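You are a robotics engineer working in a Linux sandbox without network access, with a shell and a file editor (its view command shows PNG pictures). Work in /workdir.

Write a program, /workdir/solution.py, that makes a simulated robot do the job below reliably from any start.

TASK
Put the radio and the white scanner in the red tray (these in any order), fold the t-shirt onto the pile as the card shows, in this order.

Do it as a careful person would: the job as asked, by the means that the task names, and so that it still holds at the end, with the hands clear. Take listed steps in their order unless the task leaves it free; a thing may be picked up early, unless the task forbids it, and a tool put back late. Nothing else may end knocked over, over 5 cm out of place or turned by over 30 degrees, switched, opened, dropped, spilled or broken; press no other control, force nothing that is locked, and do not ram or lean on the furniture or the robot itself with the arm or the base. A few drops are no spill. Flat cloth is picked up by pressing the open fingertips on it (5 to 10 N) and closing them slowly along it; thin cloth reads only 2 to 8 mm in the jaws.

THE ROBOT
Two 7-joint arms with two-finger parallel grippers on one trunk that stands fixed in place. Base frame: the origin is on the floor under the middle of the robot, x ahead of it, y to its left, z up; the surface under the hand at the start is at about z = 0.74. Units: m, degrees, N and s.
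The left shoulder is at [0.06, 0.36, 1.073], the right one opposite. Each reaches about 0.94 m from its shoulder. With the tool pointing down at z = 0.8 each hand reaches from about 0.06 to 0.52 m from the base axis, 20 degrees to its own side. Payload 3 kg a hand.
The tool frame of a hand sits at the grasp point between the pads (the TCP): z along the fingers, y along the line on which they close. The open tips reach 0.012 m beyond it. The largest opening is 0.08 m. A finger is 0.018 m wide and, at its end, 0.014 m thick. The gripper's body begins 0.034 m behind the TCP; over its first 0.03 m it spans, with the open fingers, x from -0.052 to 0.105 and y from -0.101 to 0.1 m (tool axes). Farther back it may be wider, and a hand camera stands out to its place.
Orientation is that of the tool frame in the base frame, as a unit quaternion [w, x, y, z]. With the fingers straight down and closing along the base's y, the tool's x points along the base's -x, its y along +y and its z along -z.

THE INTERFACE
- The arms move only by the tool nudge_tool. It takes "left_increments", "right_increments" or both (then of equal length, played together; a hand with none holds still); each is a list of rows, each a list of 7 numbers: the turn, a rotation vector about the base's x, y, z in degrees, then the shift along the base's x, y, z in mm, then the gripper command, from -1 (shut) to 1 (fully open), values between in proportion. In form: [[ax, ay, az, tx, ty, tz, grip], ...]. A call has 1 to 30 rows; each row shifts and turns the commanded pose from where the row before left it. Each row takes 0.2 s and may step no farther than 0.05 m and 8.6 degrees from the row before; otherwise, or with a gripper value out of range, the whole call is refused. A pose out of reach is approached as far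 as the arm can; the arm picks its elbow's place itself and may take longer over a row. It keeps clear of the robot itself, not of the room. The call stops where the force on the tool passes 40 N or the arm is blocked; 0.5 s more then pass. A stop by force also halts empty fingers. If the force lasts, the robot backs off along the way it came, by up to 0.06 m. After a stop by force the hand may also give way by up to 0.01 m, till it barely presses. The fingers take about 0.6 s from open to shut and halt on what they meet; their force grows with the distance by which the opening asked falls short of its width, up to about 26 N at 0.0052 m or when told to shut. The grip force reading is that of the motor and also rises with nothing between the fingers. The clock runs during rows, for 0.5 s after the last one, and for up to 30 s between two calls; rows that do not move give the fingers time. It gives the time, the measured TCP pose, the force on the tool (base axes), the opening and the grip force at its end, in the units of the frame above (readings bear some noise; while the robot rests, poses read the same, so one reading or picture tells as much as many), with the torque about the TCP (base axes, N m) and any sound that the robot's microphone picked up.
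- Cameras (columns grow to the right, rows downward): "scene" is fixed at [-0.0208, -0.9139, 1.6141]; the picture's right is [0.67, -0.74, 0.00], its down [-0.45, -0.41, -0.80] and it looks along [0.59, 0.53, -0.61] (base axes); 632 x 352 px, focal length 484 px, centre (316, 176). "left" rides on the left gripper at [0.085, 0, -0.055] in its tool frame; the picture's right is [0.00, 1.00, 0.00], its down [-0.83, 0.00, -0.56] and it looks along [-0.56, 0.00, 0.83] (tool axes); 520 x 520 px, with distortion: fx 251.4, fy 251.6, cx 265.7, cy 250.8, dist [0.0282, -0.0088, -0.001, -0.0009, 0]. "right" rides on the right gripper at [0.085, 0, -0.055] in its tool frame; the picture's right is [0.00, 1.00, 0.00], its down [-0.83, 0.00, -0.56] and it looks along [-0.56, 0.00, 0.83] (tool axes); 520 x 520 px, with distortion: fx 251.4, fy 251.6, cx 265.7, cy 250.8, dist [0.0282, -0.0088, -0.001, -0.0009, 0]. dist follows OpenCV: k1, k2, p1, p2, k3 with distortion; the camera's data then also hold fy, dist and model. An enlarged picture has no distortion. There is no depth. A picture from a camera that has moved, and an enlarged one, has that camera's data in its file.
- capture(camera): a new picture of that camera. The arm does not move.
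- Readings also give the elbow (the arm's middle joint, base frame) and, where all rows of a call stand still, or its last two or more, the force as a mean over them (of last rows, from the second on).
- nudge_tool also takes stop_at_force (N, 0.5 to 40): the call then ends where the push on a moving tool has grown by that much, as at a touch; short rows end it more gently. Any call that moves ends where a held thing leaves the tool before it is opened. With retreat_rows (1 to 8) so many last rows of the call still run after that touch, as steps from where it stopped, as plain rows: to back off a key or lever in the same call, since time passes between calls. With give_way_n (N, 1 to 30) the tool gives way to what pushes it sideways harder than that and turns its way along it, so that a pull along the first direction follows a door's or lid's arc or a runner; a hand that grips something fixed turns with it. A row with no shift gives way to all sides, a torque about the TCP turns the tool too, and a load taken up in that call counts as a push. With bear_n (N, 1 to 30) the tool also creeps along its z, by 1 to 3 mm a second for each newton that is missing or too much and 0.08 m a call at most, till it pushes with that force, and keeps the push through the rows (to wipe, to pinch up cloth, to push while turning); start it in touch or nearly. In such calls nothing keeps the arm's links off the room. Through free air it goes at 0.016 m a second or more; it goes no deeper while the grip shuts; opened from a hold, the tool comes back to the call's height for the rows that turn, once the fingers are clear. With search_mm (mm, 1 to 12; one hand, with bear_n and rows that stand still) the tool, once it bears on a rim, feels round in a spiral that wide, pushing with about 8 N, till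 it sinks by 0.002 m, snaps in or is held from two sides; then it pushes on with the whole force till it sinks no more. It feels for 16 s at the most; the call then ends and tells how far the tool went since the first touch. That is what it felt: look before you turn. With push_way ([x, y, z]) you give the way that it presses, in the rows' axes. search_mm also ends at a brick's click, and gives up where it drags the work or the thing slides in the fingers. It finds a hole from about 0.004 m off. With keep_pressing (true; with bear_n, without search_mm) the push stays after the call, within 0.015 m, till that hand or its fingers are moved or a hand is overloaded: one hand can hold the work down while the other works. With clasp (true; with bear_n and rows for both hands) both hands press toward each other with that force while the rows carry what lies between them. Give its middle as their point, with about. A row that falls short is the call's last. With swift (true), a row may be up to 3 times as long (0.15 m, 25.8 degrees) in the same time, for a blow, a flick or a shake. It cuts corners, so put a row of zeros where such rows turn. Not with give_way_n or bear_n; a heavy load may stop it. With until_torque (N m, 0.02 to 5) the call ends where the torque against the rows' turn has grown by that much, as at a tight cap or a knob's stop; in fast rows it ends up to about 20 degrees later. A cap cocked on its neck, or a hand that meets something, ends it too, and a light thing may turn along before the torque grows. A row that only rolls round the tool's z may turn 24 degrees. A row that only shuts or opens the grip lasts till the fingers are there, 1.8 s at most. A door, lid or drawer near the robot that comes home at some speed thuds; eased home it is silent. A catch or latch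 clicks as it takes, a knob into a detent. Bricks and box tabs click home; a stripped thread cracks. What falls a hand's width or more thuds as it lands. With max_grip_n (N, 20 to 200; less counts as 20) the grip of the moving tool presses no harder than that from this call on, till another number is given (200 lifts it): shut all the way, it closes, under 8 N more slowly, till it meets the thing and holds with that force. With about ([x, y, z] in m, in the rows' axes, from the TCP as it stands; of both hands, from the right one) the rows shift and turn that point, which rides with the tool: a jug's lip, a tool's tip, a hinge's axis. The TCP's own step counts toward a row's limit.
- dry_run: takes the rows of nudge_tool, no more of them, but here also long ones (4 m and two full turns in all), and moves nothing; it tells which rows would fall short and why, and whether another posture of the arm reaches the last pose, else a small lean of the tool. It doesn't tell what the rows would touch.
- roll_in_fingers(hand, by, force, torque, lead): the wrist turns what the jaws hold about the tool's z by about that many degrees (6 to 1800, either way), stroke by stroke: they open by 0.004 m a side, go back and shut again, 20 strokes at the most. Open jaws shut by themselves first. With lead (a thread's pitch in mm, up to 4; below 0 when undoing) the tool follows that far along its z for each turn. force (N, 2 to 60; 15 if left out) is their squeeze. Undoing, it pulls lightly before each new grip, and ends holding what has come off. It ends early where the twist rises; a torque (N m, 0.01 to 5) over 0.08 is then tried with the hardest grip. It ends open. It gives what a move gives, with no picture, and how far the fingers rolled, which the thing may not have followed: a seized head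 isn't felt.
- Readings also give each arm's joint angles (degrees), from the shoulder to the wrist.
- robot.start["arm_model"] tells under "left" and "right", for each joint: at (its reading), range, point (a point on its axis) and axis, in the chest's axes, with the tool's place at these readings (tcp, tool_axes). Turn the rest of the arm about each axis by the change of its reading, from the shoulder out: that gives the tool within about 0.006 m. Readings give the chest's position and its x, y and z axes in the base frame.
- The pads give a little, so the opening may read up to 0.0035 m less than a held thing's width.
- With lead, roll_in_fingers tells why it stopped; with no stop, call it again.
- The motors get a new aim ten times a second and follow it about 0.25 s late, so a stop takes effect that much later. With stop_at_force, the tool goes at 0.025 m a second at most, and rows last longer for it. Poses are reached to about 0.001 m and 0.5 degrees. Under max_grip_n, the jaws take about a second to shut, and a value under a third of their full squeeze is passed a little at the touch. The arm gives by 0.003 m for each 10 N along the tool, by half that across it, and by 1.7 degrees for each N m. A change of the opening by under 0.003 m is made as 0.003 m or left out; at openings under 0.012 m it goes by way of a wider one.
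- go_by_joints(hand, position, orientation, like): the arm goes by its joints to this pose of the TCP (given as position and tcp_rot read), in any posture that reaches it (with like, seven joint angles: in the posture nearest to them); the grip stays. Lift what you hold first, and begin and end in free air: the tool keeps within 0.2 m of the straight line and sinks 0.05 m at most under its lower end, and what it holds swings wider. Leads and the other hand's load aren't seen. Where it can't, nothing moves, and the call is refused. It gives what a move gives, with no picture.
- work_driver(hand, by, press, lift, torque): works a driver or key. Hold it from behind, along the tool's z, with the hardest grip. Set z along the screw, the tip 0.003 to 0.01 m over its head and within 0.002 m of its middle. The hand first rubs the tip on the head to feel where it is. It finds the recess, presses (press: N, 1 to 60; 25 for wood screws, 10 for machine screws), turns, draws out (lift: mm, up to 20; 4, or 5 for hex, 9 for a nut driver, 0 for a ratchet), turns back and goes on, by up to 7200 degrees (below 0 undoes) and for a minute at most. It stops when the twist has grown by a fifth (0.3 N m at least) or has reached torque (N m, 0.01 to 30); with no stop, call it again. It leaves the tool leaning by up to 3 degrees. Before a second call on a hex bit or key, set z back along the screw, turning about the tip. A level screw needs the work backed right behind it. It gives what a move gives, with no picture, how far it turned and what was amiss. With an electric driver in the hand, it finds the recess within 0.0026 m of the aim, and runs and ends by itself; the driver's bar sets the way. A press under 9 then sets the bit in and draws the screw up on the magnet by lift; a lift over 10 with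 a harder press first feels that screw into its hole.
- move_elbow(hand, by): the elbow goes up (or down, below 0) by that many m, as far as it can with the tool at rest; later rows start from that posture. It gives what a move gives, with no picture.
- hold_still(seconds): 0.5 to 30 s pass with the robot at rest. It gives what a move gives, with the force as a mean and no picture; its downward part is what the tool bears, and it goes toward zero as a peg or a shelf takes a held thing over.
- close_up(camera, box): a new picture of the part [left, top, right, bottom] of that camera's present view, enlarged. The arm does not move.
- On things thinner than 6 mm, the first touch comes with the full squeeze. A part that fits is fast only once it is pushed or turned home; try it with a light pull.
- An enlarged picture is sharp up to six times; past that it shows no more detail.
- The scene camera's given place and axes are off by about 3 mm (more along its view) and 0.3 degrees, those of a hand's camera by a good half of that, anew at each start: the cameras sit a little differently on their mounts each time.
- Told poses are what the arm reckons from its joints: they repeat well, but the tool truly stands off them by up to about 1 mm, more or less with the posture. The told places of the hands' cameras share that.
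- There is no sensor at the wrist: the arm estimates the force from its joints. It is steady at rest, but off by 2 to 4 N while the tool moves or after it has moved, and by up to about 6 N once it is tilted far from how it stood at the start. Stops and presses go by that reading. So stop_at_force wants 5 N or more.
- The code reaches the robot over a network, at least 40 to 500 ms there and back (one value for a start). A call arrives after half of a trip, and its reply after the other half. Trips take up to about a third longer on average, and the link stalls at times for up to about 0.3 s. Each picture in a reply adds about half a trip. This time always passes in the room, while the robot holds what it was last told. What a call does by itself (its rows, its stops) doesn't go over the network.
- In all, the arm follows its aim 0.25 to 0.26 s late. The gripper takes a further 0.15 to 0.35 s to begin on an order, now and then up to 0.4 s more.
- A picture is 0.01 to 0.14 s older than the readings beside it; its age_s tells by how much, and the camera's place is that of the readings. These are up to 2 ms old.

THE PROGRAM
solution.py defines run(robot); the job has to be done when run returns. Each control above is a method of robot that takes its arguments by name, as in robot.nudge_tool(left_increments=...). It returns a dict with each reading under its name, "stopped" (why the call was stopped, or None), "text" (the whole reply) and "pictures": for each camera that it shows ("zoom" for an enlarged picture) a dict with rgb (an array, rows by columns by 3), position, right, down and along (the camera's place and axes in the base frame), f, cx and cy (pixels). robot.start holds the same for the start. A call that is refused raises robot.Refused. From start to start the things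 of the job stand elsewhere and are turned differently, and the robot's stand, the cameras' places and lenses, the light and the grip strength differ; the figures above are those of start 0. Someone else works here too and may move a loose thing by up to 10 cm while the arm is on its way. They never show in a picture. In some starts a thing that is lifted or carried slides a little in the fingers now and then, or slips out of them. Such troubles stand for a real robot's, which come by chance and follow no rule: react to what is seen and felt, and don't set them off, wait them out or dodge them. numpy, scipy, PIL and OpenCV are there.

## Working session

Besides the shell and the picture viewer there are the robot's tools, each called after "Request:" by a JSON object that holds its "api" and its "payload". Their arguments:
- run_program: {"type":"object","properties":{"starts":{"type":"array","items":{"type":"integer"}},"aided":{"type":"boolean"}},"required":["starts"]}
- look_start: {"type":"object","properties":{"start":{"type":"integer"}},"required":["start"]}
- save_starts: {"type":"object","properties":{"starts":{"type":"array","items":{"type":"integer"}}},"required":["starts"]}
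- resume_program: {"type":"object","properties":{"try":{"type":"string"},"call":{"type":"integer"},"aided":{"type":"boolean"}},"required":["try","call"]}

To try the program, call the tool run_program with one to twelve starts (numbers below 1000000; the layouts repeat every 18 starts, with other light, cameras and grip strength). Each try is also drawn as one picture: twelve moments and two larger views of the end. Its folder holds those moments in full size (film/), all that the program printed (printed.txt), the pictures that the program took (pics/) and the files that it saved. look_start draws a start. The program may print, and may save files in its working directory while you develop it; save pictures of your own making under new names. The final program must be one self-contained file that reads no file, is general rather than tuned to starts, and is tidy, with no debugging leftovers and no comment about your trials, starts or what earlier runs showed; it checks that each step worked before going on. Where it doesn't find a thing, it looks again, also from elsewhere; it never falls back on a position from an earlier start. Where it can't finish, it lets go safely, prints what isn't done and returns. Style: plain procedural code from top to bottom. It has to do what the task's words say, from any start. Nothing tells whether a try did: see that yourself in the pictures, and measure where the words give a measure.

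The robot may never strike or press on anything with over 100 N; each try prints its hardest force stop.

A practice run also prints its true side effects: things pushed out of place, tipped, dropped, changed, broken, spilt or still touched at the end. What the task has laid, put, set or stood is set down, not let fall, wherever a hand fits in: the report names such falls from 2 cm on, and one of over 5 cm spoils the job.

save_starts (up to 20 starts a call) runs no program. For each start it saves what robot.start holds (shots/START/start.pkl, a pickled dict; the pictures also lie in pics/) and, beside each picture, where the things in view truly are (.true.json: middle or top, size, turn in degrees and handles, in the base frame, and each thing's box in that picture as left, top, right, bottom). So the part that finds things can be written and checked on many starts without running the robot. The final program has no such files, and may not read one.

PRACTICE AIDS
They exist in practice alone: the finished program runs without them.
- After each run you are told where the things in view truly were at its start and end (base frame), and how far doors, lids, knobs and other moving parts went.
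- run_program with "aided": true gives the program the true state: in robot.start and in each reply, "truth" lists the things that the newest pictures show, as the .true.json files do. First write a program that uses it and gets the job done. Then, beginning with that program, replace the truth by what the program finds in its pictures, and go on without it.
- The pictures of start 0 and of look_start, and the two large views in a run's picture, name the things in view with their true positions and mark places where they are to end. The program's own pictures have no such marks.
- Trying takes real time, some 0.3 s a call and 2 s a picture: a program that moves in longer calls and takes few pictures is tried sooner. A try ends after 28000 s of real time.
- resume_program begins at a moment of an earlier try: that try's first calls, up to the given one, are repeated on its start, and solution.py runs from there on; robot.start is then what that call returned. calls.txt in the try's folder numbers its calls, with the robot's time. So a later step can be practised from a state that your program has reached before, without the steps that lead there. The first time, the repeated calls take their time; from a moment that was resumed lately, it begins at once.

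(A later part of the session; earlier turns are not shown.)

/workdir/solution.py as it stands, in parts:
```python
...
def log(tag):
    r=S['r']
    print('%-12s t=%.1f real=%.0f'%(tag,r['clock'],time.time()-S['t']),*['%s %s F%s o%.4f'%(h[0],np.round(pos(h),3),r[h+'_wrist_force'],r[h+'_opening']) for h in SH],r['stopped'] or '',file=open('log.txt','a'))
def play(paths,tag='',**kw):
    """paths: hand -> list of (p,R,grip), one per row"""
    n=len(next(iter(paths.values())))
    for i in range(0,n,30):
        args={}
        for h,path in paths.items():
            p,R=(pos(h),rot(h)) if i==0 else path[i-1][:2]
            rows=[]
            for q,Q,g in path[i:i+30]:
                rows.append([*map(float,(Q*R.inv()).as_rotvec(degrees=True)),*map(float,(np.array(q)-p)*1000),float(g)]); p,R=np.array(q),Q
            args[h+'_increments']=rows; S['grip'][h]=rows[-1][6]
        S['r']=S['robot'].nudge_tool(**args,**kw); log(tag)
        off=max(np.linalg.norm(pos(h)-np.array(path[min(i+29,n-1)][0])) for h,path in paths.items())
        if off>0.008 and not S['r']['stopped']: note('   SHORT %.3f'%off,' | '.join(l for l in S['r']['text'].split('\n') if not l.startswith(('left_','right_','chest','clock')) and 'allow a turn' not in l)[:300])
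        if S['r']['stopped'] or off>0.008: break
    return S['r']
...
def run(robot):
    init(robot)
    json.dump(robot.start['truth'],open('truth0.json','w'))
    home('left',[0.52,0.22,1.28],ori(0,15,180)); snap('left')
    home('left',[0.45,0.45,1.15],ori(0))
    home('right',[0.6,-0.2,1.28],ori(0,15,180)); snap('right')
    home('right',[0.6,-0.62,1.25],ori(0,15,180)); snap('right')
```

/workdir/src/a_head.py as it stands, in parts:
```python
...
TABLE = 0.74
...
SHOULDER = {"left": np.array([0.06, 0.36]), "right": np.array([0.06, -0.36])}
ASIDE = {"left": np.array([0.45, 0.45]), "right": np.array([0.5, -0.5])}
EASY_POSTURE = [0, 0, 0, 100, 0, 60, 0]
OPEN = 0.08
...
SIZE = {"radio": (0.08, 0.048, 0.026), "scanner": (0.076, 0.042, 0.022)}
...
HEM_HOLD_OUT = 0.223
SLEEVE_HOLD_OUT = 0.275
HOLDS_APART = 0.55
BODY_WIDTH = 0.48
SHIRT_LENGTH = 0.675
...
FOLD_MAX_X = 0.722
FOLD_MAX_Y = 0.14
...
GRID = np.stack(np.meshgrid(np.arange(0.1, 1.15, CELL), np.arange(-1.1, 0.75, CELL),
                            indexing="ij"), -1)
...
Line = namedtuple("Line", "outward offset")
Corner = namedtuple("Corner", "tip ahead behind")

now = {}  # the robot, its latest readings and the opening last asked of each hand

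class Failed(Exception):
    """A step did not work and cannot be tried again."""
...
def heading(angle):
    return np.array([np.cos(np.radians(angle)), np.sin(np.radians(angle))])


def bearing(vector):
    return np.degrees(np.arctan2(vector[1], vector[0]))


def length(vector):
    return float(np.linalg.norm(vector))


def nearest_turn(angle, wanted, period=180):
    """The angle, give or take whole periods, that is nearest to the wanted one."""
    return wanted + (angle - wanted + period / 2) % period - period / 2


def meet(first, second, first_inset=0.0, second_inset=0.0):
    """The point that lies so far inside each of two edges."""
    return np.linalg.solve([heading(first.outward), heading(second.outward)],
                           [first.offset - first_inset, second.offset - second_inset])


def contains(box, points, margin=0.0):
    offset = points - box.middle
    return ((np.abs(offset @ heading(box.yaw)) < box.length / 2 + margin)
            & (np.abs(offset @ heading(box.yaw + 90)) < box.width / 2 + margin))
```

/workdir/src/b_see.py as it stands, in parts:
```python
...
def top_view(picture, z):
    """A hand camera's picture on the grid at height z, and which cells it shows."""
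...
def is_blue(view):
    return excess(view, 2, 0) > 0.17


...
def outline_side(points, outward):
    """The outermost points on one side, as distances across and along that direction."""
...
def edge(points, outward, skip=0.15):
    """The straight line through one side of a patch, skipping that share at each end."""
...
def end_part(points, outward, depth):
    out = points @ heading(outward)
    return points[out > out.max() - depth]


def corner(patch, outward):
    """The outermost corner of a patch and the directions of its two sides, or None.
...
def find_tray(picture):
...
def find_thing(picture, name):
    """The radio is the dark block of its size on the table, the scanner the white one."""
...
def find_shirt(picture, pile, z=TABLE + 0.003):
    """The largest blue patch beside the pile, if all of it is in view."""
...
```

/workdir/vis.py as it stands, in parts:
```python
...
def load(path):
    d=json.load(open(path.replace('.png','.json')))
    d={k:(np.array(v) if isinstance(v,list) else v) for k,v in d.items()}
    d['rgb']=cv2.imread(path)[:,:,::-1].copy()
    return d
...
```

```bash
cd /workdir && grep -h SHORT runs/011*/log.txt | cut -c1-330 | head -12; echo; cat runs/011_start54/log.txt | cut -c1-200; ls runs/011_start54 runs/011_start54/pics
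```

```text
   SHORT 0.111 left hand out of reach, approached as far as the arm can: row 7 (row 7: the arm would meet the other arm; short by 0.01 m and 2.0 degrees)
   SHORT 0.015 right hand out of reach, approached as far as the arm can: row 12 (row 12: the arm is stretched; short by 0.016 m and 1.0 degrees)
   SHORT 0.155 right hand out of reach, approached as far as the arm can: row 6 (row 6: the arm would meet the other arm; short by 0.022 m and 0.0 degrees)
   SHORT 0.201 right hand out of reach, approached as far as the arm can: row 1 (row 1: the arm would meet the other arm; short by 0.043 m and 0.0 degrees)
   SHORT 0.084 left hand out of reach, approached as far as the arm can: row 1 (row 1: the arm would meet the other arm; short by 0.012 m and 0.0 degrees)
   SHORT 0.016 right hand out of reach, approached as far as the arm can: row 12 (row 12: the arm is stretched; short by 0.015 m and 1.0 degrees)
   SHORT 0.063 left hand out of reach, approached as far as the arm can: row 29 (row 29: the arm is stretched; short by 0.031 m and 7.0 degrees) | stops so far: 1, the hardest at 40 N
   SHORT 0.529 left hand out of reach, approached as far as the arm can: row 1 (row 1: the arm is stretched; short by 0.022 m and 4.0 degrees) | stops so far: 1, the hardest at 40 N
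   SHORT 0.037 left hand out of reach, approached as far as the arm can: row 3 (row 3: the arm is stretched; short by 0.01 m and 0.0 degrees) | stops so far: 1, the hardest at 40 N
   SHORT 0.010 left hand out of reach, approached as far as the arm can: row 11 (row 11: the arm would meet the other arm; short by 0.009 m and 0.0 degrees) | right hand out of reach, approached as far as the arm can: row 11 (row 11: the arm would meet the other arm; short by 0.009 m and 0.0 degrees)
   SHORT 0.084 left hand out of reach, approached as far as the arm can: row 1 (row 1: the arm would meet the other arm; short by 0.013 m and 0.0 degrees)
   SHORT 0.016 right hand out of reach, approached as far as the arm can: row 12 (row 12: the arm is stretched; short by 0.016 m and 1.0 degrees)

y 0.042 1
down         t=3.4 real=2 l [0.536 0.109 0.756] F[-0.6, 0.7, -0.4] o0.0800 r [ 0.56  -0.154  1.074] F[-0.4, -0.5, 1.2] o0.0800 
shut         t=5.1 real=4 l [0.536 0.109 0.756] F[-1.1, 1.0, -0.4] o0.0480 r [ 0.56  -0.154  1.074] F[-0.4, -0.5, 1.0] o0.0800 
carry        t=7.7 real=9 l [0.465 0.371 0.762] F[0.3, 1.8, -1.5] o0.0480 r [ 0.56  -0.153  1.073] F[1.3, -1.9, -0.2] o0.0800 
up           t=9.7 real=11 l [0.465 0.37  0.912] F[0.0, 0.5, -0.3] o0.0640 r [ 0.56  -0.153  1.073] F[-0.3, -1.8, -1.1] o0.0800 
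down         t=12.1 real=14 l [0.646 0.198 0.757] F[-0.8, -0.3, 0.8] o0.0800 r [ 0.559 -0.154  1.074] F[0.2, -1.3, 0.8] o0.0800 
shut         t=14.1 real=16 l [0.646 0.198 0.756] F[-0.4, 1.0, -0.1] o0.0417 r [ 0.56  -0.154  1.074] F[-0.7, -1.5, 0.8] o0.0800 
carry        t=16.1 real=19 l [0.575 0.371 0.763] F[0.6, 0.6, -0.9] o0.0417 r [ 0.559 -0.153  1.074] F[0.3, -1.3, 1.3] o0.0800 
up           t=18.4 real=21 l [0.574 0.37  0.913] F[-1.0, 0.6, -0.2] o0.0636 r [ 0.559 -0.154  1.074] F[2.0, -1.1, -0.6] o0.0800 
survey       t=21.5 real=24 l [0.45  0.451 1.15 ] F[-0.3, -0.2, -1.4] o0.0788 r [ 0.6   -0.619  1.22 ] F[0.4, 0.1, 1.6] o0.0800 
pile [ 0.4955 -0.6254] -0.7 0.3514 0.2731
park         t=26.4 real=30 l [0.45  0.451 1.149] F[-0.9, 1.3, -0.1] o0.0788 r [ 0.738 -0.041  0.951] F[0.3, -1.0, 0.1] o0.0499 
pinch near   t=28.8 real=41 l [0.45  0.451 1.15 ] F[0.0, 0.5, -0.1] o0.0788 r [0.786 0.014 0.76 ] F[-0.5, -1.5, 0.5] o0.0499 
pinch press  t=29.8 real=54 l [0.45  0.451 1.15 ] F[-0.1, 0.3, -0.5] o0.0788 r [0.786 0.012 0.756] F[-2.7, -0.3, 4.8] o0.0499 
pinch shut   t=35.4 real=109 l [0.45  0.451 1.15 ] F[-0.2, 0.3, -0.3] o0.0788 r [0.788 0.011 0.756] F[-1.2, -2.1, 4.4] o0.0035 
carryS       t=39.0 real=156 l [0.401 0.1   0.92 ] F[1.9, -0.6, 0.3] o0.0495 r [ 0.679 -0.373  1.036] F[0.9, -1.7, -0.6] o0.0035 
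pinch near   t=41.5 real=180 l [ 0.414 -0.157  0.76 ] F[1.5, 1.0, -1.1] o0.0495 r [ 0.679 -0.373  1.037] F[1.0, -0.3, 1.0] o0.0035 
pinch press  t=42.5 real=190 l [ 0.414 -0.158  0.755] F[-1.8, -0.5, 3.0] o0.0495 r [ 0.679 -0.373  1.037] F[1.0, -0.2, 1.3] o0.0035 
pinch shut   t=44.0 real=206 l [ 0.415 -0.158  0.755] F[-0.2, 1.0, 1.7] o0.0023 r [ 0.679 -0.373  1.037] F[1.2, 0.0, 1.1] o0.0035 
lift         t=49.8 real=278 l [0.256 0.22  1.278] F[-0.4, 0.8, 2.1] o0.0023 r [ 0.285 -0.317  1.332] F[-0.9, -0.3, -0.1] o0.0035 
lay          t=56.6 real=349 l [0.661 0.22  0.794] F[-1.0, 1.2, 0.3] o0.0023 r [ 0.612 -0.318  0.815] F[0.2, -2.4, 0.0] o0.0035 
lay          t=57.6 real=357 l [0.651 0.22  0.768] F[-2.5, -0.8, 0.6] o0.0023 r [ 0.594 -0.317  0.768] F[-1.4, -1.3, 0.3] o0.0035 
open         t=59.0 real=370 l [0.651 0.22  0.768] F[-2.8, -1.0, 0.7] o0.0304 r [ 0.594 -0.317  0.768] F[-0.3, -1.9, -0.1] o0.0296 
up           t=60.5 real=379 l [0.631 0.22  0.853] F[-0.8, -0.1, -0.5] o0.0304 r [ 0.575 -0.317  0.853] F[-0.3, -0.9, -0.6] o0.0296 
survey       t=63.6 real=380 l [0.45  0.448 1.15 ] F[0.3, -1.6, 0.3] o0.0800 r [ 0.599 -0.101  1.281] F[0.2, -0.3, -0.5] o0.0796 
far [[-1.2122, 0.7183], [178.9794, -0.3362], [90.4808, 0.2505], [0.3572, 0.2235], [0.2993, -0.2867]]
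over         t=67.0 real=384 l [0.407 0.224 0.899] F[0.6, 0.9, -1.4] o0.0499 r [ 0.35  -0.285  0.9  ] F[1.2, -1.7, 1.5] o0.0495 
pinch near   t=69.2 real=387 l [0.356 0.224 0.761] F[0.1, 0.8, 0.2] o0.0499 r [ 0.3   -0.287  0.76 ] F[0.1, -0.4, -0.3] o0.0495 
pinch press  t=70.2 real=396 l [0.358 0.224 0.755] F[-0.8, 0.7, 2.3] o0.0495 r [ 0.3   -0.286  0.755] F[-0.1, 0.3, 4.1] o0.0495 
pinch shut   t=75.9 real=450 l [0.358 0.224 0.755] F[-0.5, 1.1, 2.8] o0.0023 r [ 0.3   -0.286  0.755] F[0.6, -2.1, 6.5] o0.0031 
nearfold     t=79.5 real=491 l [0.533 0.22  0.767] F[-0.6, 2.2, 0.1] o0.0023 r [ 0.55  -0.293  0.77 ] F[0.9, 1.0, 2.7] o0.0027 
open         t=80.7 real=502 l [0.533 0.22  0.767] F[-0.1, 2.2, 0.3] o0.0304 r [ 0.551 -0.293  0.77 ] F[1.3, 1.3, 1.9] o0.0296 
up           t=82.2 real=512 l [0.553 0.22  0.852] F[0.5, 1.6, -1.9] o0.0304 r [ 0.571 -0.292  0.855] F[0.0, -0.4, 2.3] o0.0296 
survey       t=86.3 real=515 l [0.449 0.449 1.15 ] F[-0.4, -0.6, -1.7] o0.0800 r [ 0.619 -0.1    1.278] F[-1.6, -0.9, 1.4] o0.0800 
strip [[-0.9143, 0.716], [179.3987, -0.4299], [89.9507, 0.2535], [0.6805, 0.238], [0.4784, 0.2381]] -0.38543255063226733
over         t=92.2 real=522 l [0.681 0.239 0.88 ] F[-0.5, 0.9, -1.6] o0.0452 r [ 0.48  -0.013  0.921] F[0.3, -0.4, 1.0] o0.0449 
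pinch near   t=93.6 real=528 l [0.681 0.238 0.762] F[0.3, 1.3, -2.2] o0.0452 r [ 0.48  -0.013  0.921] F[0.0, -0.3, 1.0] o0.0449 
pinch press  t=94.6 real=535 l [0.681 0.238 0.757] F[-0.4, 0.2, 0.2] o0.0452 r [ 0.48  -0.013  0.921] F[0.1, -0.2, 1.1] o0.0449 
pinch shut   t=100.3 real=586 l [0.681 0.236 0.756] F[-1.5, -2.1, 2.5] o0.0086 r [ 0.48  -0.013  0.921] F[-0.4, -0.7, 0.8] o0.0449 
lean         t=103.0 real=619 l [0.68  0.239 0.784] F[0.6, -0.1, -1.4] o0.0051 r [0.478 0.218 0.83 ] F[0.8, -1.3, -0.1] o0.0449 
pinch near   t=104.8 real=635 l [0.68  0.238 0.784] F[0.8, -1.5, -0.4] o0.0051 r [0.479 0.238 0.764] F[-1.5, -1.3, 3.0] o0.0449 
pinch press  t=105.8 real=645 l [0.68  0.238 0.784] F[0.8, -1.5, -0.5] o0.0051 r [0.479 0.238 0.762] F[-1.9, -3.6, 9.5] o0.0449 
pinch shut   t=107.1 real=661 l [0.68  0.238 0.784] F[0.9, -1.5, -0.6] o0.0051 r [0.48  0.237 0.759] F[0.7, -3.3, 3.4] o0.0023 
drag         t=112.7 real=736 l [0.679 0.058 0.97 ] F[0.0, 0.4, 0.6] o0.0051 r [0.474 0.058 0.97 ] F[1.8, -2.2, -1.4] o0.0023 
neck [ 0.572 -0.162] top -0.187651087007257 -0.17242111247897224 -0.38436076955672027
land         t=116.6 real=790 l [ 0.676 -0.147  0.78 ] F[-0.4, -0.3, 0.2] o0.0051 r [ 0.473 -0.146  0.78 ] F[0.2, 0.5, -0.9] o0.0023 
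open         t=118.6 real=816 l [ 0.676 -0.148  0.781] F[0.3, -0.9, -0.8] o0.0300 r [ 0.473 -0.146  0.78 ] F[0.6, 0.1, -0.7] o0.0304 
up           t=119.5 real=824 l [ 0.676 -0.153  0.782] F[1.4, -0.5, 0.7] o0.0300 r [ 0.472 -0.166  0.785] F[-0.3, -0.8, -0.2] o0.0304 
   SHORT 0.085 left hand out of reach, approached as far as the arm can: row 1 (row 1: the arm would meet the other arm; short by 0.014 m and 0.0 degrees)
clear        t=122.5 real=844 l [0.599 0.199 0.999] F[-0.8, 0.5, -2.6] o0.0300 r [ 0.501 -0.201  1.   ] F[-0.3, -2.5, -1.2] o0.0304 
survey       t=126.0 real=847 l [0.451 0.451 1.151] F[-1.7, 1.3, 0.2] o0.0800 r [ 0.643 -0.009  1.19 ] F[0.2, -0.1, 1.6] o0.0800 
   SHORT 0.015 right hand out of reach, approached as far as the arm can: row 12 (row 12: the arm is stretched; short by 0.015 m and 1.0 degrees)
packet [[-5.3573, 0.7167], [182.4788, -0.4347], [86.1855, 0.1818]] -0.1735133664825956
behind       t=131.9 real=853 l [0.451 0.451 1.151] F[-0.6, -0.2, -1.1] o0.0800 r [ 0.493 -0.801  0.801] F[-0.2, -1.1, 1.5] o0.0800 
slide        t=134.9 real=857 l [0.451 0.451 1.151] F[0.0, 1.4, 0.7] o0.0800 r [ 0.493 -0.588  0.76 ] F[0.8, -1.8, 0.8] o0.0800 stopped in row 12 (right hand): the force on the tool passed its limit a
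survey       t=138.1 real=860 l [0.45 0.45 1.15] F[0.6, 1.6, 0.4] o0.0800 r [ 0.596 -0.357  1.22 ] F[1.6, -1.8, 0.7] o0.0800 
pile [ 0.498  -0.4242] 0.5 0.3509 0.2779
over         t=140.9 real=864 l [0.458 0.139 0.9  ] F[-1.3, 0.0, 0.9] o0.0417 r [ 0.68  -0.149  1.001] F[-1.1, 0.5, 0.9] o0.0417 
pinch near   t=142.3 real=870 l [0.459 0.139 0.765] F[-1.7, 0.1, 0.2] o0.0417 r [ 0.679 -0.149  1.001] F[0.5, -0.7, 1.2] o0.0417 
pinch press  t=143.4 real=883 l [0.46  0.138 0.76 ] F[-1.6, 2.1, 6.5] o0.0417 r [ 0.68  -0.149  1.001] F[0.9, -0.6, 1.4] o0.0417 
pinch shut   t=145.1 real=901 l [0.46  0.137 0.76 ] F[-0.8, 1.6, 5.2] o0.0062 r [ 0.68  -0.149  1.001] F[1.3, 0.0, 1.5] o0.0417 
lean         t=149.5 real=966 l [0.458 0.139 0.773] F[-0.8, -0.8, -0.8] o0.0059 r [0.701 0.122 0.84 ] F[-1.7, -0.4, 1.4] o0.0417 
pinch near   t=150.7 real=986 l [0.458 0.139 0.773] F[0.3, -1.4, -0.5] o0.0059 r [0.701 0.122 0.765] F[-1.2, -0.8, 1.0] o0.0421 
pinch press  t=151.7 real=1000 l [0.458 0.139 0.773] F[0.4, -1.5, -0.6] o0.0059 r [0.702 0.123 0.762] F[-1.8, -2.1, 6.2] o0.0421 
pinch shut   t=153.4 real=1025 l [0.458 0.139 0.773] F[0.4, -1.5, -0.4] o0.0059 r [0.702 0.122 0.762] F[-0.4, -3.0, 6.0] o0.0070 
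raise        t=160.7 real=1128 l [ 0.667 -0.282  1.168] F[0.7, -3.8, 0.0] o0.0055 r [ 0.689 -0.548  1.166] F[-0.3, 3.5, -0.4] o0.0059 
   SHORT 0.026 left hand out of reach, approached as far as the arm can: row 30 (row 30: the arm is stretched; short by 0.026 m and 7.0 degrees) | stops so far: 1, the hardest at 40 N
place        t=166.2 real=1192 l [ 0.332 -0.3    0.807] F[1.9, -1.6, 2.7] o0.0059 r [ 0.335 -0.551  0.806] F[1.7, 0.6, 4.2] o0.0059 
open         t=168.2 real=1212 l [ 0.332 -0.3    0.805] F[0.2, -0.7, 0.4] o0.0398 r [ 0.334 -0.552  0.807] F[0.7, 0.2, 0.8] o0.0398 
up           t=171.6 real=1230 l [ 0.307 -0.3    0.839] F[-1.0, 0.4, -0.7] o0.0398 r [ 0.308 -0.551  0.838] F[-1.2, -0.1, 1.2] o0.0398 stopped in row 3 (left hand): the arm was blocked (arm near the o
clear        t=176.4 real=1233 l [0.45 0.3  1.1 ] F[2.6, 2.1, 1.0] o0.0398 r [ 0.549 -0.407  1.149] F[-0.1, -0.3, 1.6] o0.0398 
survey       t=178.4 real=1234 l [0.45 0.45 1.15] F[-1.7, 0.9, -0.3] o0.0800 r [ 0.599 -0.425  1.22 ] F[1.4, -0.4, 1.5] o0.0800 
pile [ 0.4887 -0.4258] 1.0 0.3646 0.3099
beside       t=182.5 real=1238 l [0.45 0.45 1.15] F[-0.4, 1.3, -1.5] o0.0800 r [ 0.496 -0.238  0.8  ] F[-1.3, 0.1, 2.2] o0.0800 
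slide        t=184.4 real=1245 l [0.451 0.449 1.15 ] F[0.4, 0.4, -0.1] o0.0800 r [ 0.497 -0.296  0.763] F[-0.3, 1.2, 3.7] o0.0800 stopped in row 7 (right hand): the force on the tool passed its limit 
survey       t=187.7 real=1255 l [0.449 0.45  1.15 ] F[0.4, -2.4, 0.4] o0.0800 r [ 0.595 -0.624  1.221] F[-0.1, -0.6, 0.9] o0.0800 
pile [ 0.4832 -0.4944] -4.7 0.3666 0.3141
runs/011_start54:
calls.txt
film
film.png
log.txt
pics
printed.txt
solution.py
truth.txt

runs/011_start54/pics:
000_left.json
000_left.png
000_right.json
000_right.png
000_scene.json
000_scene.png
013_right.json
013_right.png
034_right.json
034_right.png
046_right.json
046_right.png
060_left.json
060_left.png
061_scene.json
061_scene.png
069_right.json
069_right.png
074_right.json
074_right.png
085_scene.json
085_scene.png
087_scene.json
087_scene.png
089_scene.json
089_scene.png
095_right.json
095_right.png
100_right.json
100_right.png
101_scene.json
101_scene.png
```

```bash
cd /workdir && python3 - <<'E'
import pickle
d=pickle.load(open('shots/0/start.pkl','rb'))
print(d.keys()); print(d['text'][:3000])
E
cat shots/0/pics/000_scene.true.json | head -c 3000; cat runs/011_start54/truth.txt | cut -c1-900 | tail -2
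```

```text
dict_keys(['stopped', 'text', 'clock', 'left_position', 'left_tcp_rot', 'left_wrist_force', 'left_ft_torque', 'left_opening', 'left_grip_force', 'left_joint angles', 'left_elbow', 'right_position', 'right_tcp_rot', 'right_wrist_force', 'right_ft_torque', 'right_opening', 'right_grip_force', 'right_joint angles', 'right_elbow', 'chest position', 'chest axes', 'pictures', 'arm_model'])
clock: 0.0
left_position: [0.5382, 0.2961, 1.0297]
left_tcp_rot: [0.0, 0.0, 1.0, 0.0]
left_wrist_force: [0.0, 0.0, 0.0]
left_ft_torque: [0.0, 0.0, 0.0]
left_opening: 0.0801
left_grip_force: 0.1
left_joint angles: [3.9, -8.3, 3.7, 134.6, 0.7, 53.7, 7.1]
left_elbow: [0.0951, 0.352, 1.3979]
right_position: [0.5343, -0.1262, 1.1148]
right_tcp_rot: [0.0, 0.0, 1.0, 0.0]
right_wrist_force: [0.0, 0.0, 0.0]
right_ft_torque: [0.0, 0.0, 0.0]
right_opening: 0.0801
right_grip_force: 0.0
right_joint angles: [21.0, -5.0, 5.1, 117.8, 0.5, 67.2, 25.9]
right_elbow: [0.1081, -0.334, 1.3951]
chest position: [-0.0002, -0.0, 1.073]
chest axes: [[1.0, 0.0004, 0.0], [-0.0004, 1.0, 0.0], [0.0, 0.0, 1.0]]
{"time_s": 0.0, "things": [{"name": "radio", "centre": [0.536, 0.11, 0.753], "size": [0.099, 0.048, 0.026], "yaw": 100.0, "tilt": 0, "foot_top_z": [0.74, 0.766], "box": [165, 172, 200, 195]}, {"name": "red tray", "top": [0.52, 0.37, 0.744], "size": [0.14, 0.23], "yaw": -90.0}, {"name": "white scanner", "centre": [0.646, 0.198, 0.751], "size": [0.076, 0.042, 0.022], "yaw": 91.0, "tilt": 0, "foot_top_z": [0.74, 0.762], "box": [182, 146, 207, 164]}, {"name": "blue t-shirt", "centre": [0.598, -0.207, 0.762], "corners": [[0.381, -0.166, 0.742], [0.523, -0.384, 0.751], [0.829, -0.184, 0.752], [0.706, 0.075, 0.745]], "top_z": 0.852, "own_corners": [[0.565, -0.283, 0.743], [0.381, -0.166, 0.742], [0.73, 0.066,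 0.748], [0.513, -0.348, 0.741]], "lies_open": 0.37, "neck": [0.802, -0.24, 0.742], "box": [197, 154, 354, 273]}, {"name": "red tray", "centre": [0.52, 0.37, 0.755], "size": [0.15, 0.24, 0.03], "yaw": -90.0, "tilt": 0, "foot_top_z": [0.74, 0.77], "box": [80, 124, 173, 179]}]}187.7 {'name': 'blue t-shirt', 'centre': [0.466, -0.499, 0.79], 'corners': [[0.295, -0.62, 0.802], [0.623, -0.651, 0.789], [0.639, -0.386, 0.797], [0.323, -0.346, 0.798]], 'top_z': 0.818, 'own_corners': [[0.602, -0.411, 0.781], [0.58, -0.644, 0.775], [0.544, -0.595, 0.797], [0.555, -0.398, 0.802]], 'lies_open': 0.31, 'neck': [0.644, -0.535, 0.781]}
187.7 {'name': 'blue t-shirt', 'centre': [0.466, -0.499, 0.79], 'corners': [[0.295, -0.62, 0.802], [0.623, -0.651, 0.789], [0.639, -0.386, 0.797], [0.323, -0.346, 0.798]], 'top_z': 0.818, 'own_corners': [[0.602, -0.411, 0.781], [0.58, -0.644, 0.775], [0.544, -0.595, 0.797], [0.555, -0.398, 0.802]], 'lies_open': 0.31, 'neck': [0.644, -0.535, 0.781]}
```

```bash
cd /workdir && cat > src/c_move.py <<'E'

# ---------------------------------------------------------------- moving

def position(hand):
    return np.array(now["readings"][hand + "_position"])


def rotation(hand):
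    return Rotation.from_quat(np.roll(now["readings"][hand + "_tcp_rot"], -1))


def holds_cloth(hand):
    return 0.0008 < now["readings"][hand + "_opening"] < 0.025


def facing(yaw=0, lean=0, toward=0):
    """Fingers down and turned by yaw, with their tips leaning toward a direction."""
    tilt = Rotation.from_rotvec(np.append(heading(toward - 90), 0) * np.radians(lean))
    return tilt * Rotation.from_euler("z", yaw, degrees=True) * Rotation.from_quat([0, 1, 0, 0])


def to(xy, z, turn=None, opening=None):
    return Pose(np.array([xy[0], xy[1], z]), turn, opening)


def by(hand, xy, z, turn=None, opening=None):
    return Pose(position(hand) + [xy[0], xy[1], z], turn, opening)


def blend(first, second, share):
    return Rotation.from_rotvec((second * first.inv()).as_rotvec() * share) * first


def present_pose(hand):
    return Pose(position(hand), rotation(hand), now["opening"][hand])


def poses_between(start, goal, stride):
    """The rows of a straight move; each is a dict with a pose for every hand."""
    count = max(max(length(goal[h].at - start[h].at) / stride,
                    np.degrees((goal[h].turn * start[h].turn.inv()).magnitude()) / 8) for h in goal)
    return [{h: Pose(start[h].at + (goal[h].at - start[h].at) * share,
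                     blend(start[h].turn, goal[h].turn, share),
                     start[h].opening + (goal[h].opening - start[h].opening) * share) for h in goal}
            for share in np.linspace(0, 1, max(int(np.ceil(count)), 1) + 1)[1:]]


def play(rows, **options):
    for hand in rows[0]:
        poses = [present_pose(hand)] + [row[hand] for row in rows]
        options[hand + "_increments"] = [
            [*(b.turn * a.turn.inv()).as_rotvec(degrees=True).tolist(),
             *(1000 * (b.at - a.at)).tolist(), float(np.clip(2 * b.opening / OPEN - 1, -1, 1))]
            for a, b in zip(poses, poses[1:])]
        now["opening"][hand] = poses[-1].opening
    now["readings"] = now["robot"].nudge_tool(**options)


def move(left=None, right=None, stride=0.045, **options):
    """Take the hands through their waypoints together, passing over any that is out of reach.

    Tells whether they got to the last one without being stopped."""
    paths = {hand: path for hand, path in (("left", left), ("right", right)) if path}
    goals = [{hand: present_pose(hand) for hand in paths}]
    for waypoints in zip(*paths.values()):
        goals.append({hand: Pose(*(old if new is None else new
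                                   for old, new in zip(goals[-1][hand], waypoint)))
                      for hand, waypoint in zip(paths, waypoints)})
    goals, arrived = goals[1:], False
    while goals:
        rows, goal_of_row = [{hand: present_pose(hand) for hand in paths}], []
        for number, goal in enumerate(goals):
            leg = poses_between(rows[-1], goal, stride)
            if number and len(goal_of_row) + len(leg) > 30:
                break
            rows += leg
            goal_of_row += [number] * len(leg)
        play(rows[1:], **options)
        if now["readings"]["stopped"]:
            return False
        misses = [max(length(position(hand) - row[hand].at) for hand in row) for row in rows[1:]]
        arrived = misses[-1] < 0.009
        goals = goals[goal_of_row[-1 if arrived else np.argmin(misses)] + 1:]
    return arrived


def go(hand, pose):
    """Through free air to a pose, ending in a posture that leaves all joints room."""
    try:
        now["readings"] = now["robot"].go_by_joints(
            hand=hand, position=pose.at.tolist(), like=EASY_POSTURE,
            orientation=np.roll(pose.turn.as_quat(), 1).tolist())
    except now["robot"].Refused:
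        move(**{hand: [pose]})


def capture(hand):
    return now["robot"].capture(camera=hand)["pictures"][hand]


def look(hand, target):
    """A picture from high above with the target near its middle, the other hand out of view."""
    other = "left" if hand == "right" else "right"
    if length(position(other)[:2] - ASIDE[other]) > 0.02:
        go(other, to(ASIDE[other], 1.15, facing()))
    wanted = np.add(target, [0.04, 0])
    out = wanted - SHOULDER[hand]
    at = SHOULDER[hand] + out * min(1, 0.58 / length(out))
    go(hand, to(at, 1.28, facing(0, 15 - bearing([0.6, wanted[0] - at[0]]), 180)))
    return capture(hand)


def search(hand, target, find, what):
    """Look at the target, and then from other places, till find has a result."""
    for shift in ([0, 0], [0.07, -0.07], [-0.07, 0.07], [0.12, 0.12], [-0.05, -0.15]):
        found = find(look(hand, np.add(target, shift)))
        if found is not None:
            return found
    raise Failed(f"I cannot find {what}")


def pinch(z, opening, **holds):
    """Press the open fingertips on the cloth and close them along it, each hand at its hold.

    A hand that catches nothing tries again, pressing a little harder."""
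    for deeper in (0, 0.0015, 0.003):
        if not move(**{hand: [to(xy, z + 0.05, turn, opening), to(xy, z + 0.007)]
                       for hand, (xy, turn) in holds.items()}):
            return False
        move(stride=0.004, **{hand: [to(xy, z - deeper)] for hand, (xy, _) in holds.items()})
        for _ in range(3):
            if move(**{hand: [Pose(opening=0)] for hand in holds}):
                break
        holds = {hand: hold for hand, hold in holds.items() if not holds_cloth(hand)}
        if not holds:
            return True
    return False


def release(away, opening=0.03, hands=("left", "right")):
    """Open the fingers, draw them off the cloth's edge and lift them clear."""
    for _ in range(3):
        if move(**{hand: [Pose(opening=opening)] for hand in hands}):
            break
    move(stride=0.03, **{hand: [by(hand, away, 0.005), by(hand, away, 0.07),
                                by(hand, away, 0.13, opening=OPEN)] for hand in hands})


def let_go():
    """Lower whatever the hands hold onto what is under it, open them and lift them."""
    for hand in SHOULDER:
        if now["opening"][hand] == 0:
            move(stop_at_force=8, **{hand: [to(position(hand), TABLE + 0.02)]})
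    for hand in SHOULDER:
        move(**{hand: [Pose(opening=OPEN)]})
        move(**{hand: [to(position(hand), max(position(hand)[2], 0.95))]})


def require(worked, problem):
    if not worked:
        raise Failed(problem)

E
python3 - <<'E'
s=open('/workdir/src/a_head.py').read()
s=s.replace('Corner = namedtuple("Corner", "tip ahead behind")\n','Corner = namedtuple("Corner", "tip ahead behind")\nPose = namedtuple("Pose", "at turn opening", defaults=(None, None, None))  # None: as it was\n')
s=s.replace("now = {}  # the robot, its latest readings and the opening last asked of each hand","now = {}  # the robot, its readings, the opening asked of each hand and the table's front edge")
open('/workdir/src/a_head.py','w').write(s)
E
cat > src/d_job.py <<'E'

# ---------------------------------------------------------------- the radio and the scanner

def look_at_tray(name):
    """The tray, the named thing, and the other one if it is in view."""
    def find(picture):
        things = {each: find_thing(picture, each) for each in SIZE}
        tray, thing = find_tray(picture), things.pop(name)
        return (tray, thing, *things.values()) if tray and thing else None

    return search("left", [now["table_edge"] + 0.26, 0.2], find, f"the {name} and the tray")


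def lies_in(tray, thing):
    corners = [thing.middle + heading(thing.yaw) * thing.length * a
               + heading(thing.yaw + 90) * thing.width * b for a in (-0.5, 0.5) for b in (-0.5, 0.5)]
    return contains(tray, np.array(corners)).all()


def pick_up(name, thing):
    """Aim from close above, as the thing may have been moved meanwhile, and grip it."""
    opening = SIZE[name][1] + 0.024
    for _ in range(3):
        turn = facing(nearest_turn(thing.yaw, -60))
        go("left", to(thing.middle, 0.9, turn))
        seen = find_thing(capture("left"), name)
        if seen is None:
            return False
        still, thing = length(seen.middle - thing.middle) < 0.025, seen
        if still:
            break
    turn = facing(nearest_turn(thing.yaw, bearing(-rotation("left").apply([1, 0, 0]))))
    move(left=[to(thing.middle, TABLE + 0.055, turn, opening)])
    if move(left=[to(thing.middle, TABLE + 0.017)], stop_at_force=12):
        move(left=[Pose(opening=0)])
    return now["opening"]["left"] == 0 and now["readings"]["left_opening"] > 0.015


def stow(name):
    """Set one thing down in a free half of the tray, carrying it low in case it slips."""
    for tries_left in range(6, -1, -1):
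        tray, thing, other = look_at_tray(name)
        if lies_in(tray, thing):
            return tray
        require(tries_left, f"the {name} does not get into the tray")
        if other and contains(tray, other.middle):
            side = (tray.middle - other.middle) @ heading(tray.yaw)
        else:
            side = (thing.middle - tray.middle) @ heading(tray.yaw)
        place = tray.middle + heading(tray.yaw) * np.copysign(0.057, side)
        across = facing(nearest_turn(tray.yaw + 90, -90))
        if pick_up(name, thing) and move(left=[to(position("left"), TABLE + 0.06),
                                               to(place, TABLE + 0.06, across)]):
            move(left=[to(place, TABLE + 0.021)], stop_at_force=8)
        elif now["opening"]["left"] == 0 and now["readings"]["left_opening"] > 0.015:
            move(left=[to(position("left"), TABLE + 0.021)], stop_at_force=8)
        move(left=[Pose(opening=SIZE[name][1] + 0.014)])
        move(left=[to(position("left"), 0.83), to(position("left"), 0.92, opening=OPEN)])


# ---------------------------------------------------------------- the t-shirt

def look_at_shirt(target, pile, z=TABLE + 0.003):
    return search("right", target, lambda picture: find_shirt(picture, pile, z), "the t-shirt")


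def lean_to_reach(hand, xy):
    return np.interp(length(xy - SHOULDER[hand]), [0.77, 0.84, 0.87], [0, 20, 35])


def unmoved(hand, patch, spot):
    """Whether the cloth around a spot, as the hand sees it now, still lies as in the patch."""
    view, shown = top_view(capture(hand), TABLE + 0.003)
    near = shown & (np.linalg.norm(GRID - spot, axis=-1) < 0.06)
    return not near.any() or np.mean(is_blue(view)[near] != patch[near]) < 0.15


def fold_over(start, goal, turn, last_turn, last_z=TABLE + 0.028, angles=(45, 80, 110, 140, 165)):
    """Waypoints that carry an edge of the cloth over in a flattened half circle."""
    middle, radius = (start + goal) / 2, length(goal - start) / 2
    return [to(middle + (start - middle) * heading(angle)[0],
               TABLE + 0.017 + 0.85 * radius * heading(angle)[1] + 0.008 * angle / 180,
               blend(turn, last_turn, angle / 180)) for angle in angles] + [to(goal, last_z, last_turn)]


def take_sleeve_and_hem(pile):
    """The right hand takes the leftmost sleeve, the left hand the nearest corner of the hem.

    Returns how much lower than usual the sleeve had to be taken to be within reach."""
    def find(picture):
        patch = find_shirt(picture, pile)
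        corners = [None] if patch is None else [corner(patch, 90), corner(patch, 180)]
        return (patch, *corners) if all(corners) else None

    for _ in range(4):
        patch, sleeve, hem = search("right", [now["table_edge"] + 0.3, -0.2], find,
                                    "the t-shirt's sleeve and hem")
        hold = sleeve.tip + 0.015 * sleeve.ahead + 0.104 * sleeve.behind
        lower = max(0, length(hold - SHOULDER["right"]) - 0.868)
        hold += lower * sleeve.ahead
        yaw = bearing(sleeve.behind) + 58
        turn = facing(yaw, lean_to_reach("right", hold), yaw)
        move(right=[to(hold - 0.06 * heading(yaw), 0.92, turn)])
        if not unmoved("right", patch, hold):
            continue
        if pinch(TABLE + 0.0135, 0.05, right=(hold, turn)):
            break
        let_go()
    require(holds_cloth("right"), "the sleeve cannot be pinched")

    hold = hem.tip + 0.016 * hem.ahead + 0.03 * hem.behind
    turn = facing(min(bearing(hem.behind), bearing(hold - SHOULDER["left"]) + 100))
    move(right=[by("right", [0, 0], 0.08), to(sleeve.tip - [0.05, 0.44], 1.04, facing(-60))],
         left=[to([0.45, 0.35], 1.05), to(hold + [0, 0.26], 0.92, turn, 0.05)])
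    require(pinch(TABLE + 0.0135, 0.05, left=(hold, turn)), "the hem cannot be pinched")
    return lower


def spread_and_fold_far_side(hem_y, width, lower):
    """Let the shirt hang out, draw it flat across the table and fold the held side back."""
    hang_x = max(0.255, now["table_edge"] - 0.02)
    middle_x = max(0.345, now["table_edge"] + 0.06) + BODY_WIDTH / 2
    hem = np.array([middle_x + HEM_HOLD_OUT, hem_y - 0.03])
    sleeve = np.array([middle_x + SLEEVE_HOLD_OUT - 0.5 * lower, hem[1] - HOLDS_APART + 0.85 * lower])
    higher = sleeve[0] - hem[0]
    move(left=[by("left", [0, 0.02], 0.1), to([hang_x + 0.14, hem[1] - 0.12], 1.1, facing(-45)),
               to([hang_x, hem[1]], 1.4, facing(-90)), to([hang_x, hem[1]], 1.28)],
         right=[by("right", [0, 0], 0.03), to([hang_x + 0.27, sleeve[1] - 0.05], 1.25),
                to([hang_x + 0.03, sleeve[1]], 1.4 + higher, facing(-90)),
                to([hang_x + 0.03, sleeve[1]], 1.28 + higher)])
    require(holds_cloth("left") and holds_cloth("right"), "the t-shirt slipped out")

    paths = {}
    for hand, hold, short in (("left", hem, 0.01), ("right", sleeve, 0.005)):
        turn = facing(-90, np.interp(length(hold - SHOULDER[hand]), [0.85, 0.93], [30, 58]), 0)
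        goal = np.array([2 * middle_x + width - hold[0] + short, hold[1]])
        paths[hand] = [to(hold - [0.24, 0], 1.0), to(hold - [0.025, 0], 0.85, turn),
                       *fold_over(hold, goal, turn, facing(-90, 20, 0), angles=(80, 110, 140, 165))]
    require(move(stride=0.035, **paths), "the t-shirt cannot be laid out")
    release([-0.02, 0])
    return np.array([middle_x, hem_y - SHIRT_LENGTH / 2])


def fold_near_side(middle, width, pile):
    """Fold the near side and its sleeve in, first drawing the shirt nearer if it lies far."""
    points = GRID[look_at_shirt(middle - [0.03, 0], pile)]
    far = edge(points, 0, 0.1)
    yaw = far.outward
    ahead, up = heading(yaw), heading(yaw - 90)
    lower_part = end_part(end_part(points, yaw + 90, 0.25), yaw + 180, 0.2)
    side, hem = edge(lower_part, yaw + 180), edge(lower_part, yaw + 90)
    hem_hold = meet(side, hem, 0.017, 0.03)
    require(abs(far.offset - hem_hold @ ahead - (BODY_WIDTH + width) / 2) < 0.07,
            "the t-shirt does not lie flat")
    sleeve_x = far.offset - width - 0.135
    sleeve_hold = sleeve_x * ahead + (np.interp(sleeve_x, *outline_side(points, yaw - 90)) - 0.022) * up

    turn = facing(yaw - 90)
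    move(left=[to(hem_hold + [0.05, 0], 0.9, turn, 0.05)],
         right=[to(sleeve_hold + [0.05, 0], 0.9, turn, 0.05)])
    require(pinch(TABLE + 0.0135, 0.05, left=(hem_hold, turn), right=(sleeve_hold, turn)),
            "the near side cannot be pinched")

    nearer = max(0, (far.offset - middle[1] * ahead[1]) / ahead[0] - FOLD_MAX_X)
    nearer = nearer if nearer > 0.015 else 0
    paths = {}
    for hand, hold, short, z in (("left", hem_hold, 0, 0.028), ("right", sleeve_hold, 0.018, 0.032)):
        goal = hold + (2 * (far.offset - width - hold @ ahead) - short - nearer) * ahead
        start = hold - nearer * ahead
        paths[hand] = [to(hold, TABLE + 0.022), to(start, TABLE + 0.022)] if nearer else []
        paths[hand] += fold_over(start, goal, turn, facing(yaw - 90, 20, 180), TABLE + z)
    require(move(stride=0.03, **paths), "the near side cannot be folded over")
    release([0.02, 0])
    return np.array([(far.offset - middle[1] * ahead[1]) / ahead[0] - nearer - width / 2, middle[1]])


def sides_of(points):
    """The near and far edges of the folded shirt and the direction across it."""
    near, far = edge(points, 180), edge(points, 0)
    return near, far, (near.outward - 180 + far.outward) / 2


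def fold_hem_up(middle, fold_y, pile):
    """Draw the shirt along by its hem till the fold will come at fold_y, then lay the hem back."""
    points = GRID[look_at_shirt(middle, pile, TABLE + 0.005)]
    near, far, yaw = sides_of(points)
    require(abs(near.offset + far.offset - pile.width) < 0.04, "the sides are not folded in well")
    lower_part = end_part(points, yaw + 90, 0.15)
    hem = edge(lower_part, yaw + 90)
    far_hold, near_hold = (meet(edge(lower_part, yaw + side), hem, 0.03, 0.015) for side in (0, 180))
    down = heading(yaw + 90)

    move(left=[to(far_hold + [-0.13, 0.11], 1.0, facing(-90), 0.045),
               to(far_hold, 0.88, facing(yaw - 180))],
         right=[to(near_hold - [0, 0.34], 1.0, facing(yaw), 0.045), to(near_hold - [0, 0.25], 0.92)])
    require(pinch(TABLE + 0.015, 0.045, left=(far_hold, facing(yaw - 180))), "the hem cannot be pinched")
    move(left=[to(far_hold, 0.775), to(far_hold, 0.785, facing(yaw - 180, 30, -90))],
         right=[Pose(), to(near_hold - [0, 0.02], 0.83, facing(yaw, 10, 90))])
    require(pinch(TABLE + 0.018, 0.045, right=(near_hold, facing(yaw, 10, 90))),
            "the hem cannot be pinched")

    flap = pile.length - 0.035
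    to_fold = fold_y - (far_hold + near_hold)[1] / 2
    draw, land = to_fold + flap - 0.102, to_fold - flap + 0.023
    paths = {}
    for hand, hold, turn, last_turn in (
            ("left", far_hold, None, facing(yaw - 180, 25, -80)),
            ("right", near_hold, facing(yaw, 30, 90), facing(yaw, 35, 60))):
        paths[hand] = [to(hold, 0.84, turn), to(hold + down * draw / 2, 0.98),
                       to(hold + down * draw, 1.03), to(hold + down * (draw - 0.2), 1.04),
                       to(hold + down * (land + 0.2), 0.97),
                       to(hold + down * (land + 0.06), 0.86, last_turn), to(hold + down * land, 0.785)]
    require(move(stride=0.033, **paths), "the hem cannot be folded up")
    move(left=[Pose(opening=0.03)], right=[Pose(opening=0.03)])
    move(stride=0.03, right=[by("right", -0.025 * down, 0.005), by("right", -0.05 * down, 0.05),
                             by("right", [-0.03, -0.15], 0.15, opening=OPEN)])
    release(-0.025 * down, hands=["left"])
    return np.array([middle[0], fold_y - pile.length / 2])


def slide_pile(pile, goal, lean):
    """Push the pile sideways with both fingertips, in line with its middle."""
    shift = goal.middle - pile.middle
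    way = np.sign(shift[1])
    off_middle = -pile.width / 2 * shift[0] / abs(shift[1])

    def beside(box, gap, z):
        xy = (box.middle + heading(box.yaw) * off_middle
              - way * heading(box.yaw + 90) * (pile.width / 2 + 0.014 + gap))
        return to(xy, z, facing(box.yaw + 90, lean, box.yaw + 90 * way), OPEN)

    z = TABLE + 0.019
    move(right=[beside(pile, 0.025, 0.95), beside(pile, 0.025, 0.8)])
    require(move(right=[beside(pile, 0.025, z)], stop_at_force=12), "there is no room beside the pile")
    arrived = any(move(right=[beside(goal, 0, z)], stop_at_force=20) for _ in range(6))
    move(right=[by("right", [0, -0.025 * way], 0.002), by("right", [0, -0.05 * way], 0.18)])
    require(arrived, "the pile does not slide")


def turn_over_onto(pile, points):
    """Lift the folded shirt by its fold and lay it on the pile face up, collar end first."""
    near, far, yaw = sides_of(points)
    fold = edge(points, yaw + 90)
    near_hold, far_hold = (meet(side, fold, 0.02, 0.013) for side in (near, far))
    far_turn = facing(yaw, lean_to_reach("right", far_hold) + 3, yaw)
    move(left=[to(near_hold, 0.9, facing(yaw), 0.042)],
         right=[to(far_hold - [0.02, 0.28], 1.0, far_turn, 0.042)])
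    require(pinch(TABLE + 0.018, 0.042, left=(near_hold, facing(yaw))), "the fold cannot be pinched")
    move(left=[to(near_hold, 0.77), to(near_hold, 0.775, facing(yaw, 28, yaw - 60))],
         right=[Pose(), to(far_hold, 0.84)])
    require(pinch(TABLE + 0.018, 0.042, right=(far_hold, far_turn)), "the fold cannot be pinched")

    start, half = (near_hold + far_hold) / 2, length(far_hold - near_hold) / 2 + 0.003
    up, ahead = heading(yaw - 90), heading(pile.yaw)
    front = pile.middle - ahead * pile.length / 2
    lifted, hanging = start + 0.26 * up, front + (pile.length + 0.02) * ahead
    paths = {"left": [], "right": []}
    for xy, z, share, left_lean, right_lean in (
            (start + 0.02 * up, 0.85, 0, (30, -75), (20, 60)),
            (start + 0.12 * up, 1.02, 0, (30, -75), (20, 60)),
            (lifted, 1.17, 0, (30, -75), (20, 60)),
            ((lifted + hanging) / 2, 1.17, 0.5, (42, -60), (18, 60)),
            (hanging, 1.15, 1, (55, -45), (15, 60)),
            (front + 0.27 * ahead, 1.05, 1, (45, -50), (15, 60)),
            (front + 0.13 * ahead, 0.94, 1, (30, -65), (15, 75)),
            (front + 0.04 * ahead, 0.85, 1, (20, -90), (15, 90)),
            (front + 0.017 * ahead, 0.805, 1, (20, -90), (15, 90))):
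        across = yaw + share * (pile.yaw - 90 - yaw)
        paths["left"].append(to(xy - half * heading(across), z, facing(across, *left_lean)))
        paths["right"].append(to(xy + half * heading(across), z, facing(across, *right_lean)))
    require(move(stride=0.035, **{hand: path[:5] for hand, path in paths.items()}) or True, "")
    require(holds_cloth("left") and holds_cloth("right"), "the t-shirt slipped out")
    require(move(stride=0.025, **{hand: path[5:] for hand, path in paths.items()}),
            "the t-shirt cannot be laid on the pile")
    release(-0.025 * ahead, 0.04)


def fold_shirt(tray):
    home = search("right", [now["table_edge"] + 0.24, -0.63], find_pile, "the pile")
    tray_y = tray.middle[1] - tray.width / 2
    room = tray_y - (home.middle[1] + home.width / 2)
    width = home.width - 0.002

    lower = take_sleeve_and_hem(home)
    middle = spread_and_fold_far_side(tray_y - np.clip(room - 0.66, 0.03, 0.045), width, lower)
    middle = fold_near_side(middle, width, home)
    middle = fold_hem_up(middle, min(FOLD_MAX_Y, tray_y - 0.035), home)
    points = GRID[look_at_shirt(middle, home, TABLE + 0.01)]

    y = points[:, 1].min() - 0.025 - home.width / 2
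    reach_x = np.sqrt(0.9 ** 2 - (y + 0.12 - SHOULDER["left"][1]) ** 2) + SHOULDER["left"][0]
    goal = home._replace(middle=np.array([min(home.middle[0], reach_x - home.length / 2 - 0.02), y]), yaw=0)
    slide_pile(home, goal, 0)
    pile = search("right", goal.middle, find_pile, "the pile")
    turn_over_onto(pile, points)
    search("right", pile.middle, find_pile, "the pile")
    slide_pile(pile, home, 36)
    search("right", home.middle, find_pile, "the pile")


def run(robot):
    now.update(robot=robot, readings=robot.start, opening={"left": OPEN, "right": OPEN})
    to_do = ["the radio in the tray", "the scanner in the tray", "the t-shirt folded on its pile"]
    try:
        now["table_edge"] = search("left", [0.5, 0.2], find_table_edge, "the table's edge")
        for name in SIZE:
            tray = stow(name)
            to_do.pop(0)
        fold_shirt(tray)
    except (Failed, robot.Refused) as problem:
        let_go()
        print(f"Not done: {', '.join(to_do)} ({problem}).")
E
cat > src/z_dev.py <<'E'


# ======== development tail (not part of the final program)
import os as _os, sys as _sys, time as _time, json as _json
K = int(_os.getcwd().split('start')[-1].split('_')[0])
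_t0 = _time.time()
def note(*a): print(*a, file=open('log.txt', 'a'))
def _fmt(v):
    if isinstance(v, np.ndarray): return str(np.round(v, 4).tolist()) if v.size < 8 else 'arr%s' % (v.shape,)
    if isinstance(v, (tuple, list)): return '(' + ' '.join(_fmt(x) for x in v) + ')'
    if isinstance(v, (float, np.floating)): return '%.4f' % v
    return 'pic' if isinstance(v, dict) else type(v).__name__ if isinstance(v, Rotation) else str(v)
def _where():
    f = _sys._getframe(2); names = []
    while f:
        n = f.f_code.co_name
        if n not in ('play', 'move', 'call', 'w', 'run', '_run', 'fold_shirt') and not n.startswith('<') and f.f_globals is globals(): names.append('%s:%d' % (n[:12], f.f_lineno))
        f = f.f_back
    return '/'.join(names[::-1][:1] + names[:1][:len(names) - 1])
class _Spy:
    def __init__(s, robot): s.robot = robot; s.start = robot.start; s.Refused = robot.Refused; s.n = 0
    def __getattr__(s, name):
        def call(**kw):
            try: r = getattr(s.robot, name)(**kw)
            except s.Refused as e:
                note('   REFUSED', _where(), name, str(e)[:200]); raise
            s.n += 1
            if name == 'capture':
                note('%3d %-28s PIC %s' % (s.n, _where(), kw['camera']))
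                for t in r.get('truth', []): open('truth.txt', 'a').write(_json.dumps([s.n, t]) + '\n')
            elif name != 'dry_run':
                note('%3d %-28s t=%.0f/%.0f' % (s.n, _where(), r['clock'], _time.time() - _t0), *['%s %s F%s o%.4f' % (h[0], np.round(r[h + '_position'], 3), r[h + '_wrist_force'], r[h + '_opening']) for h in SHOULDER if h + '_increments' in kw or kw.get('hand') == h], 'STOP ' + r['stopped'][:160] if r['stopped'] else '')
                if 'out of reach' in r['text']: note('   SHORT', ' | '.join(l.replace('hand out of reach, approached as far as the arm can', '') for l in r['text'].split('\n') if 'out of reach' in l)[:300], r['left_joint angles'], r['right_joint angles'])
            return r
        return call
def _watch(name):
    f = globals()[name]
    def w(*a, **k):
        v = f(*a, **k); note('      %s%s -> %s' % (name, _fmt([x for x in a if isinstance(x, (str, int, float, Box))]), _fmt(v))); return v
    globals()[name] = w
for _n in 'find_table_edge find_tray find_thing find_pile corner unmoved sides_of take_sleeve_and_hem spread_and_fold_far_side fold_near_side fold_hem_up slide_pile'.split(): _watch(_n)
_run = run
def run(robot):
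    spy = _Spy(robot)
    _json.dump(robot.start.get('truth'), open('truth0.json', 'w'))
    if 'vary' in globals(): vary(K)
    globals().get('main', _run)(spy)
    spy.capture(camera='scene')
E
cat > mk.sh <<'E'
#!/bin/sh
# mk.sh [extra.py ...]: dev build;  mk.sh final: the real program
cd /workdir
if [ "$1" = final ]; then cat src/a_head.py src/b_see.py src/c_move.py src/d_job.py > solution.py
else cat src/a_head.py src/b_see.py src/c_move.py src/d_job.py src/z_dev.py "$@" > solution.py; fi
python3 -m pyflakes solution.py 2>/dev/null || python3 -m py_compile solution.py
E
chmod +x mk.sh; cat > tmp/x_stow.py <<'E'
def fold_shirt(tray):
    home = search("right", [now["table_edge"] + 0.24, -0.63], find_pile, "the pile")
E
./mk.sh tmp/x_stow.py; wc solution.py
```

```text
  781  4621 36733 solution.py
```

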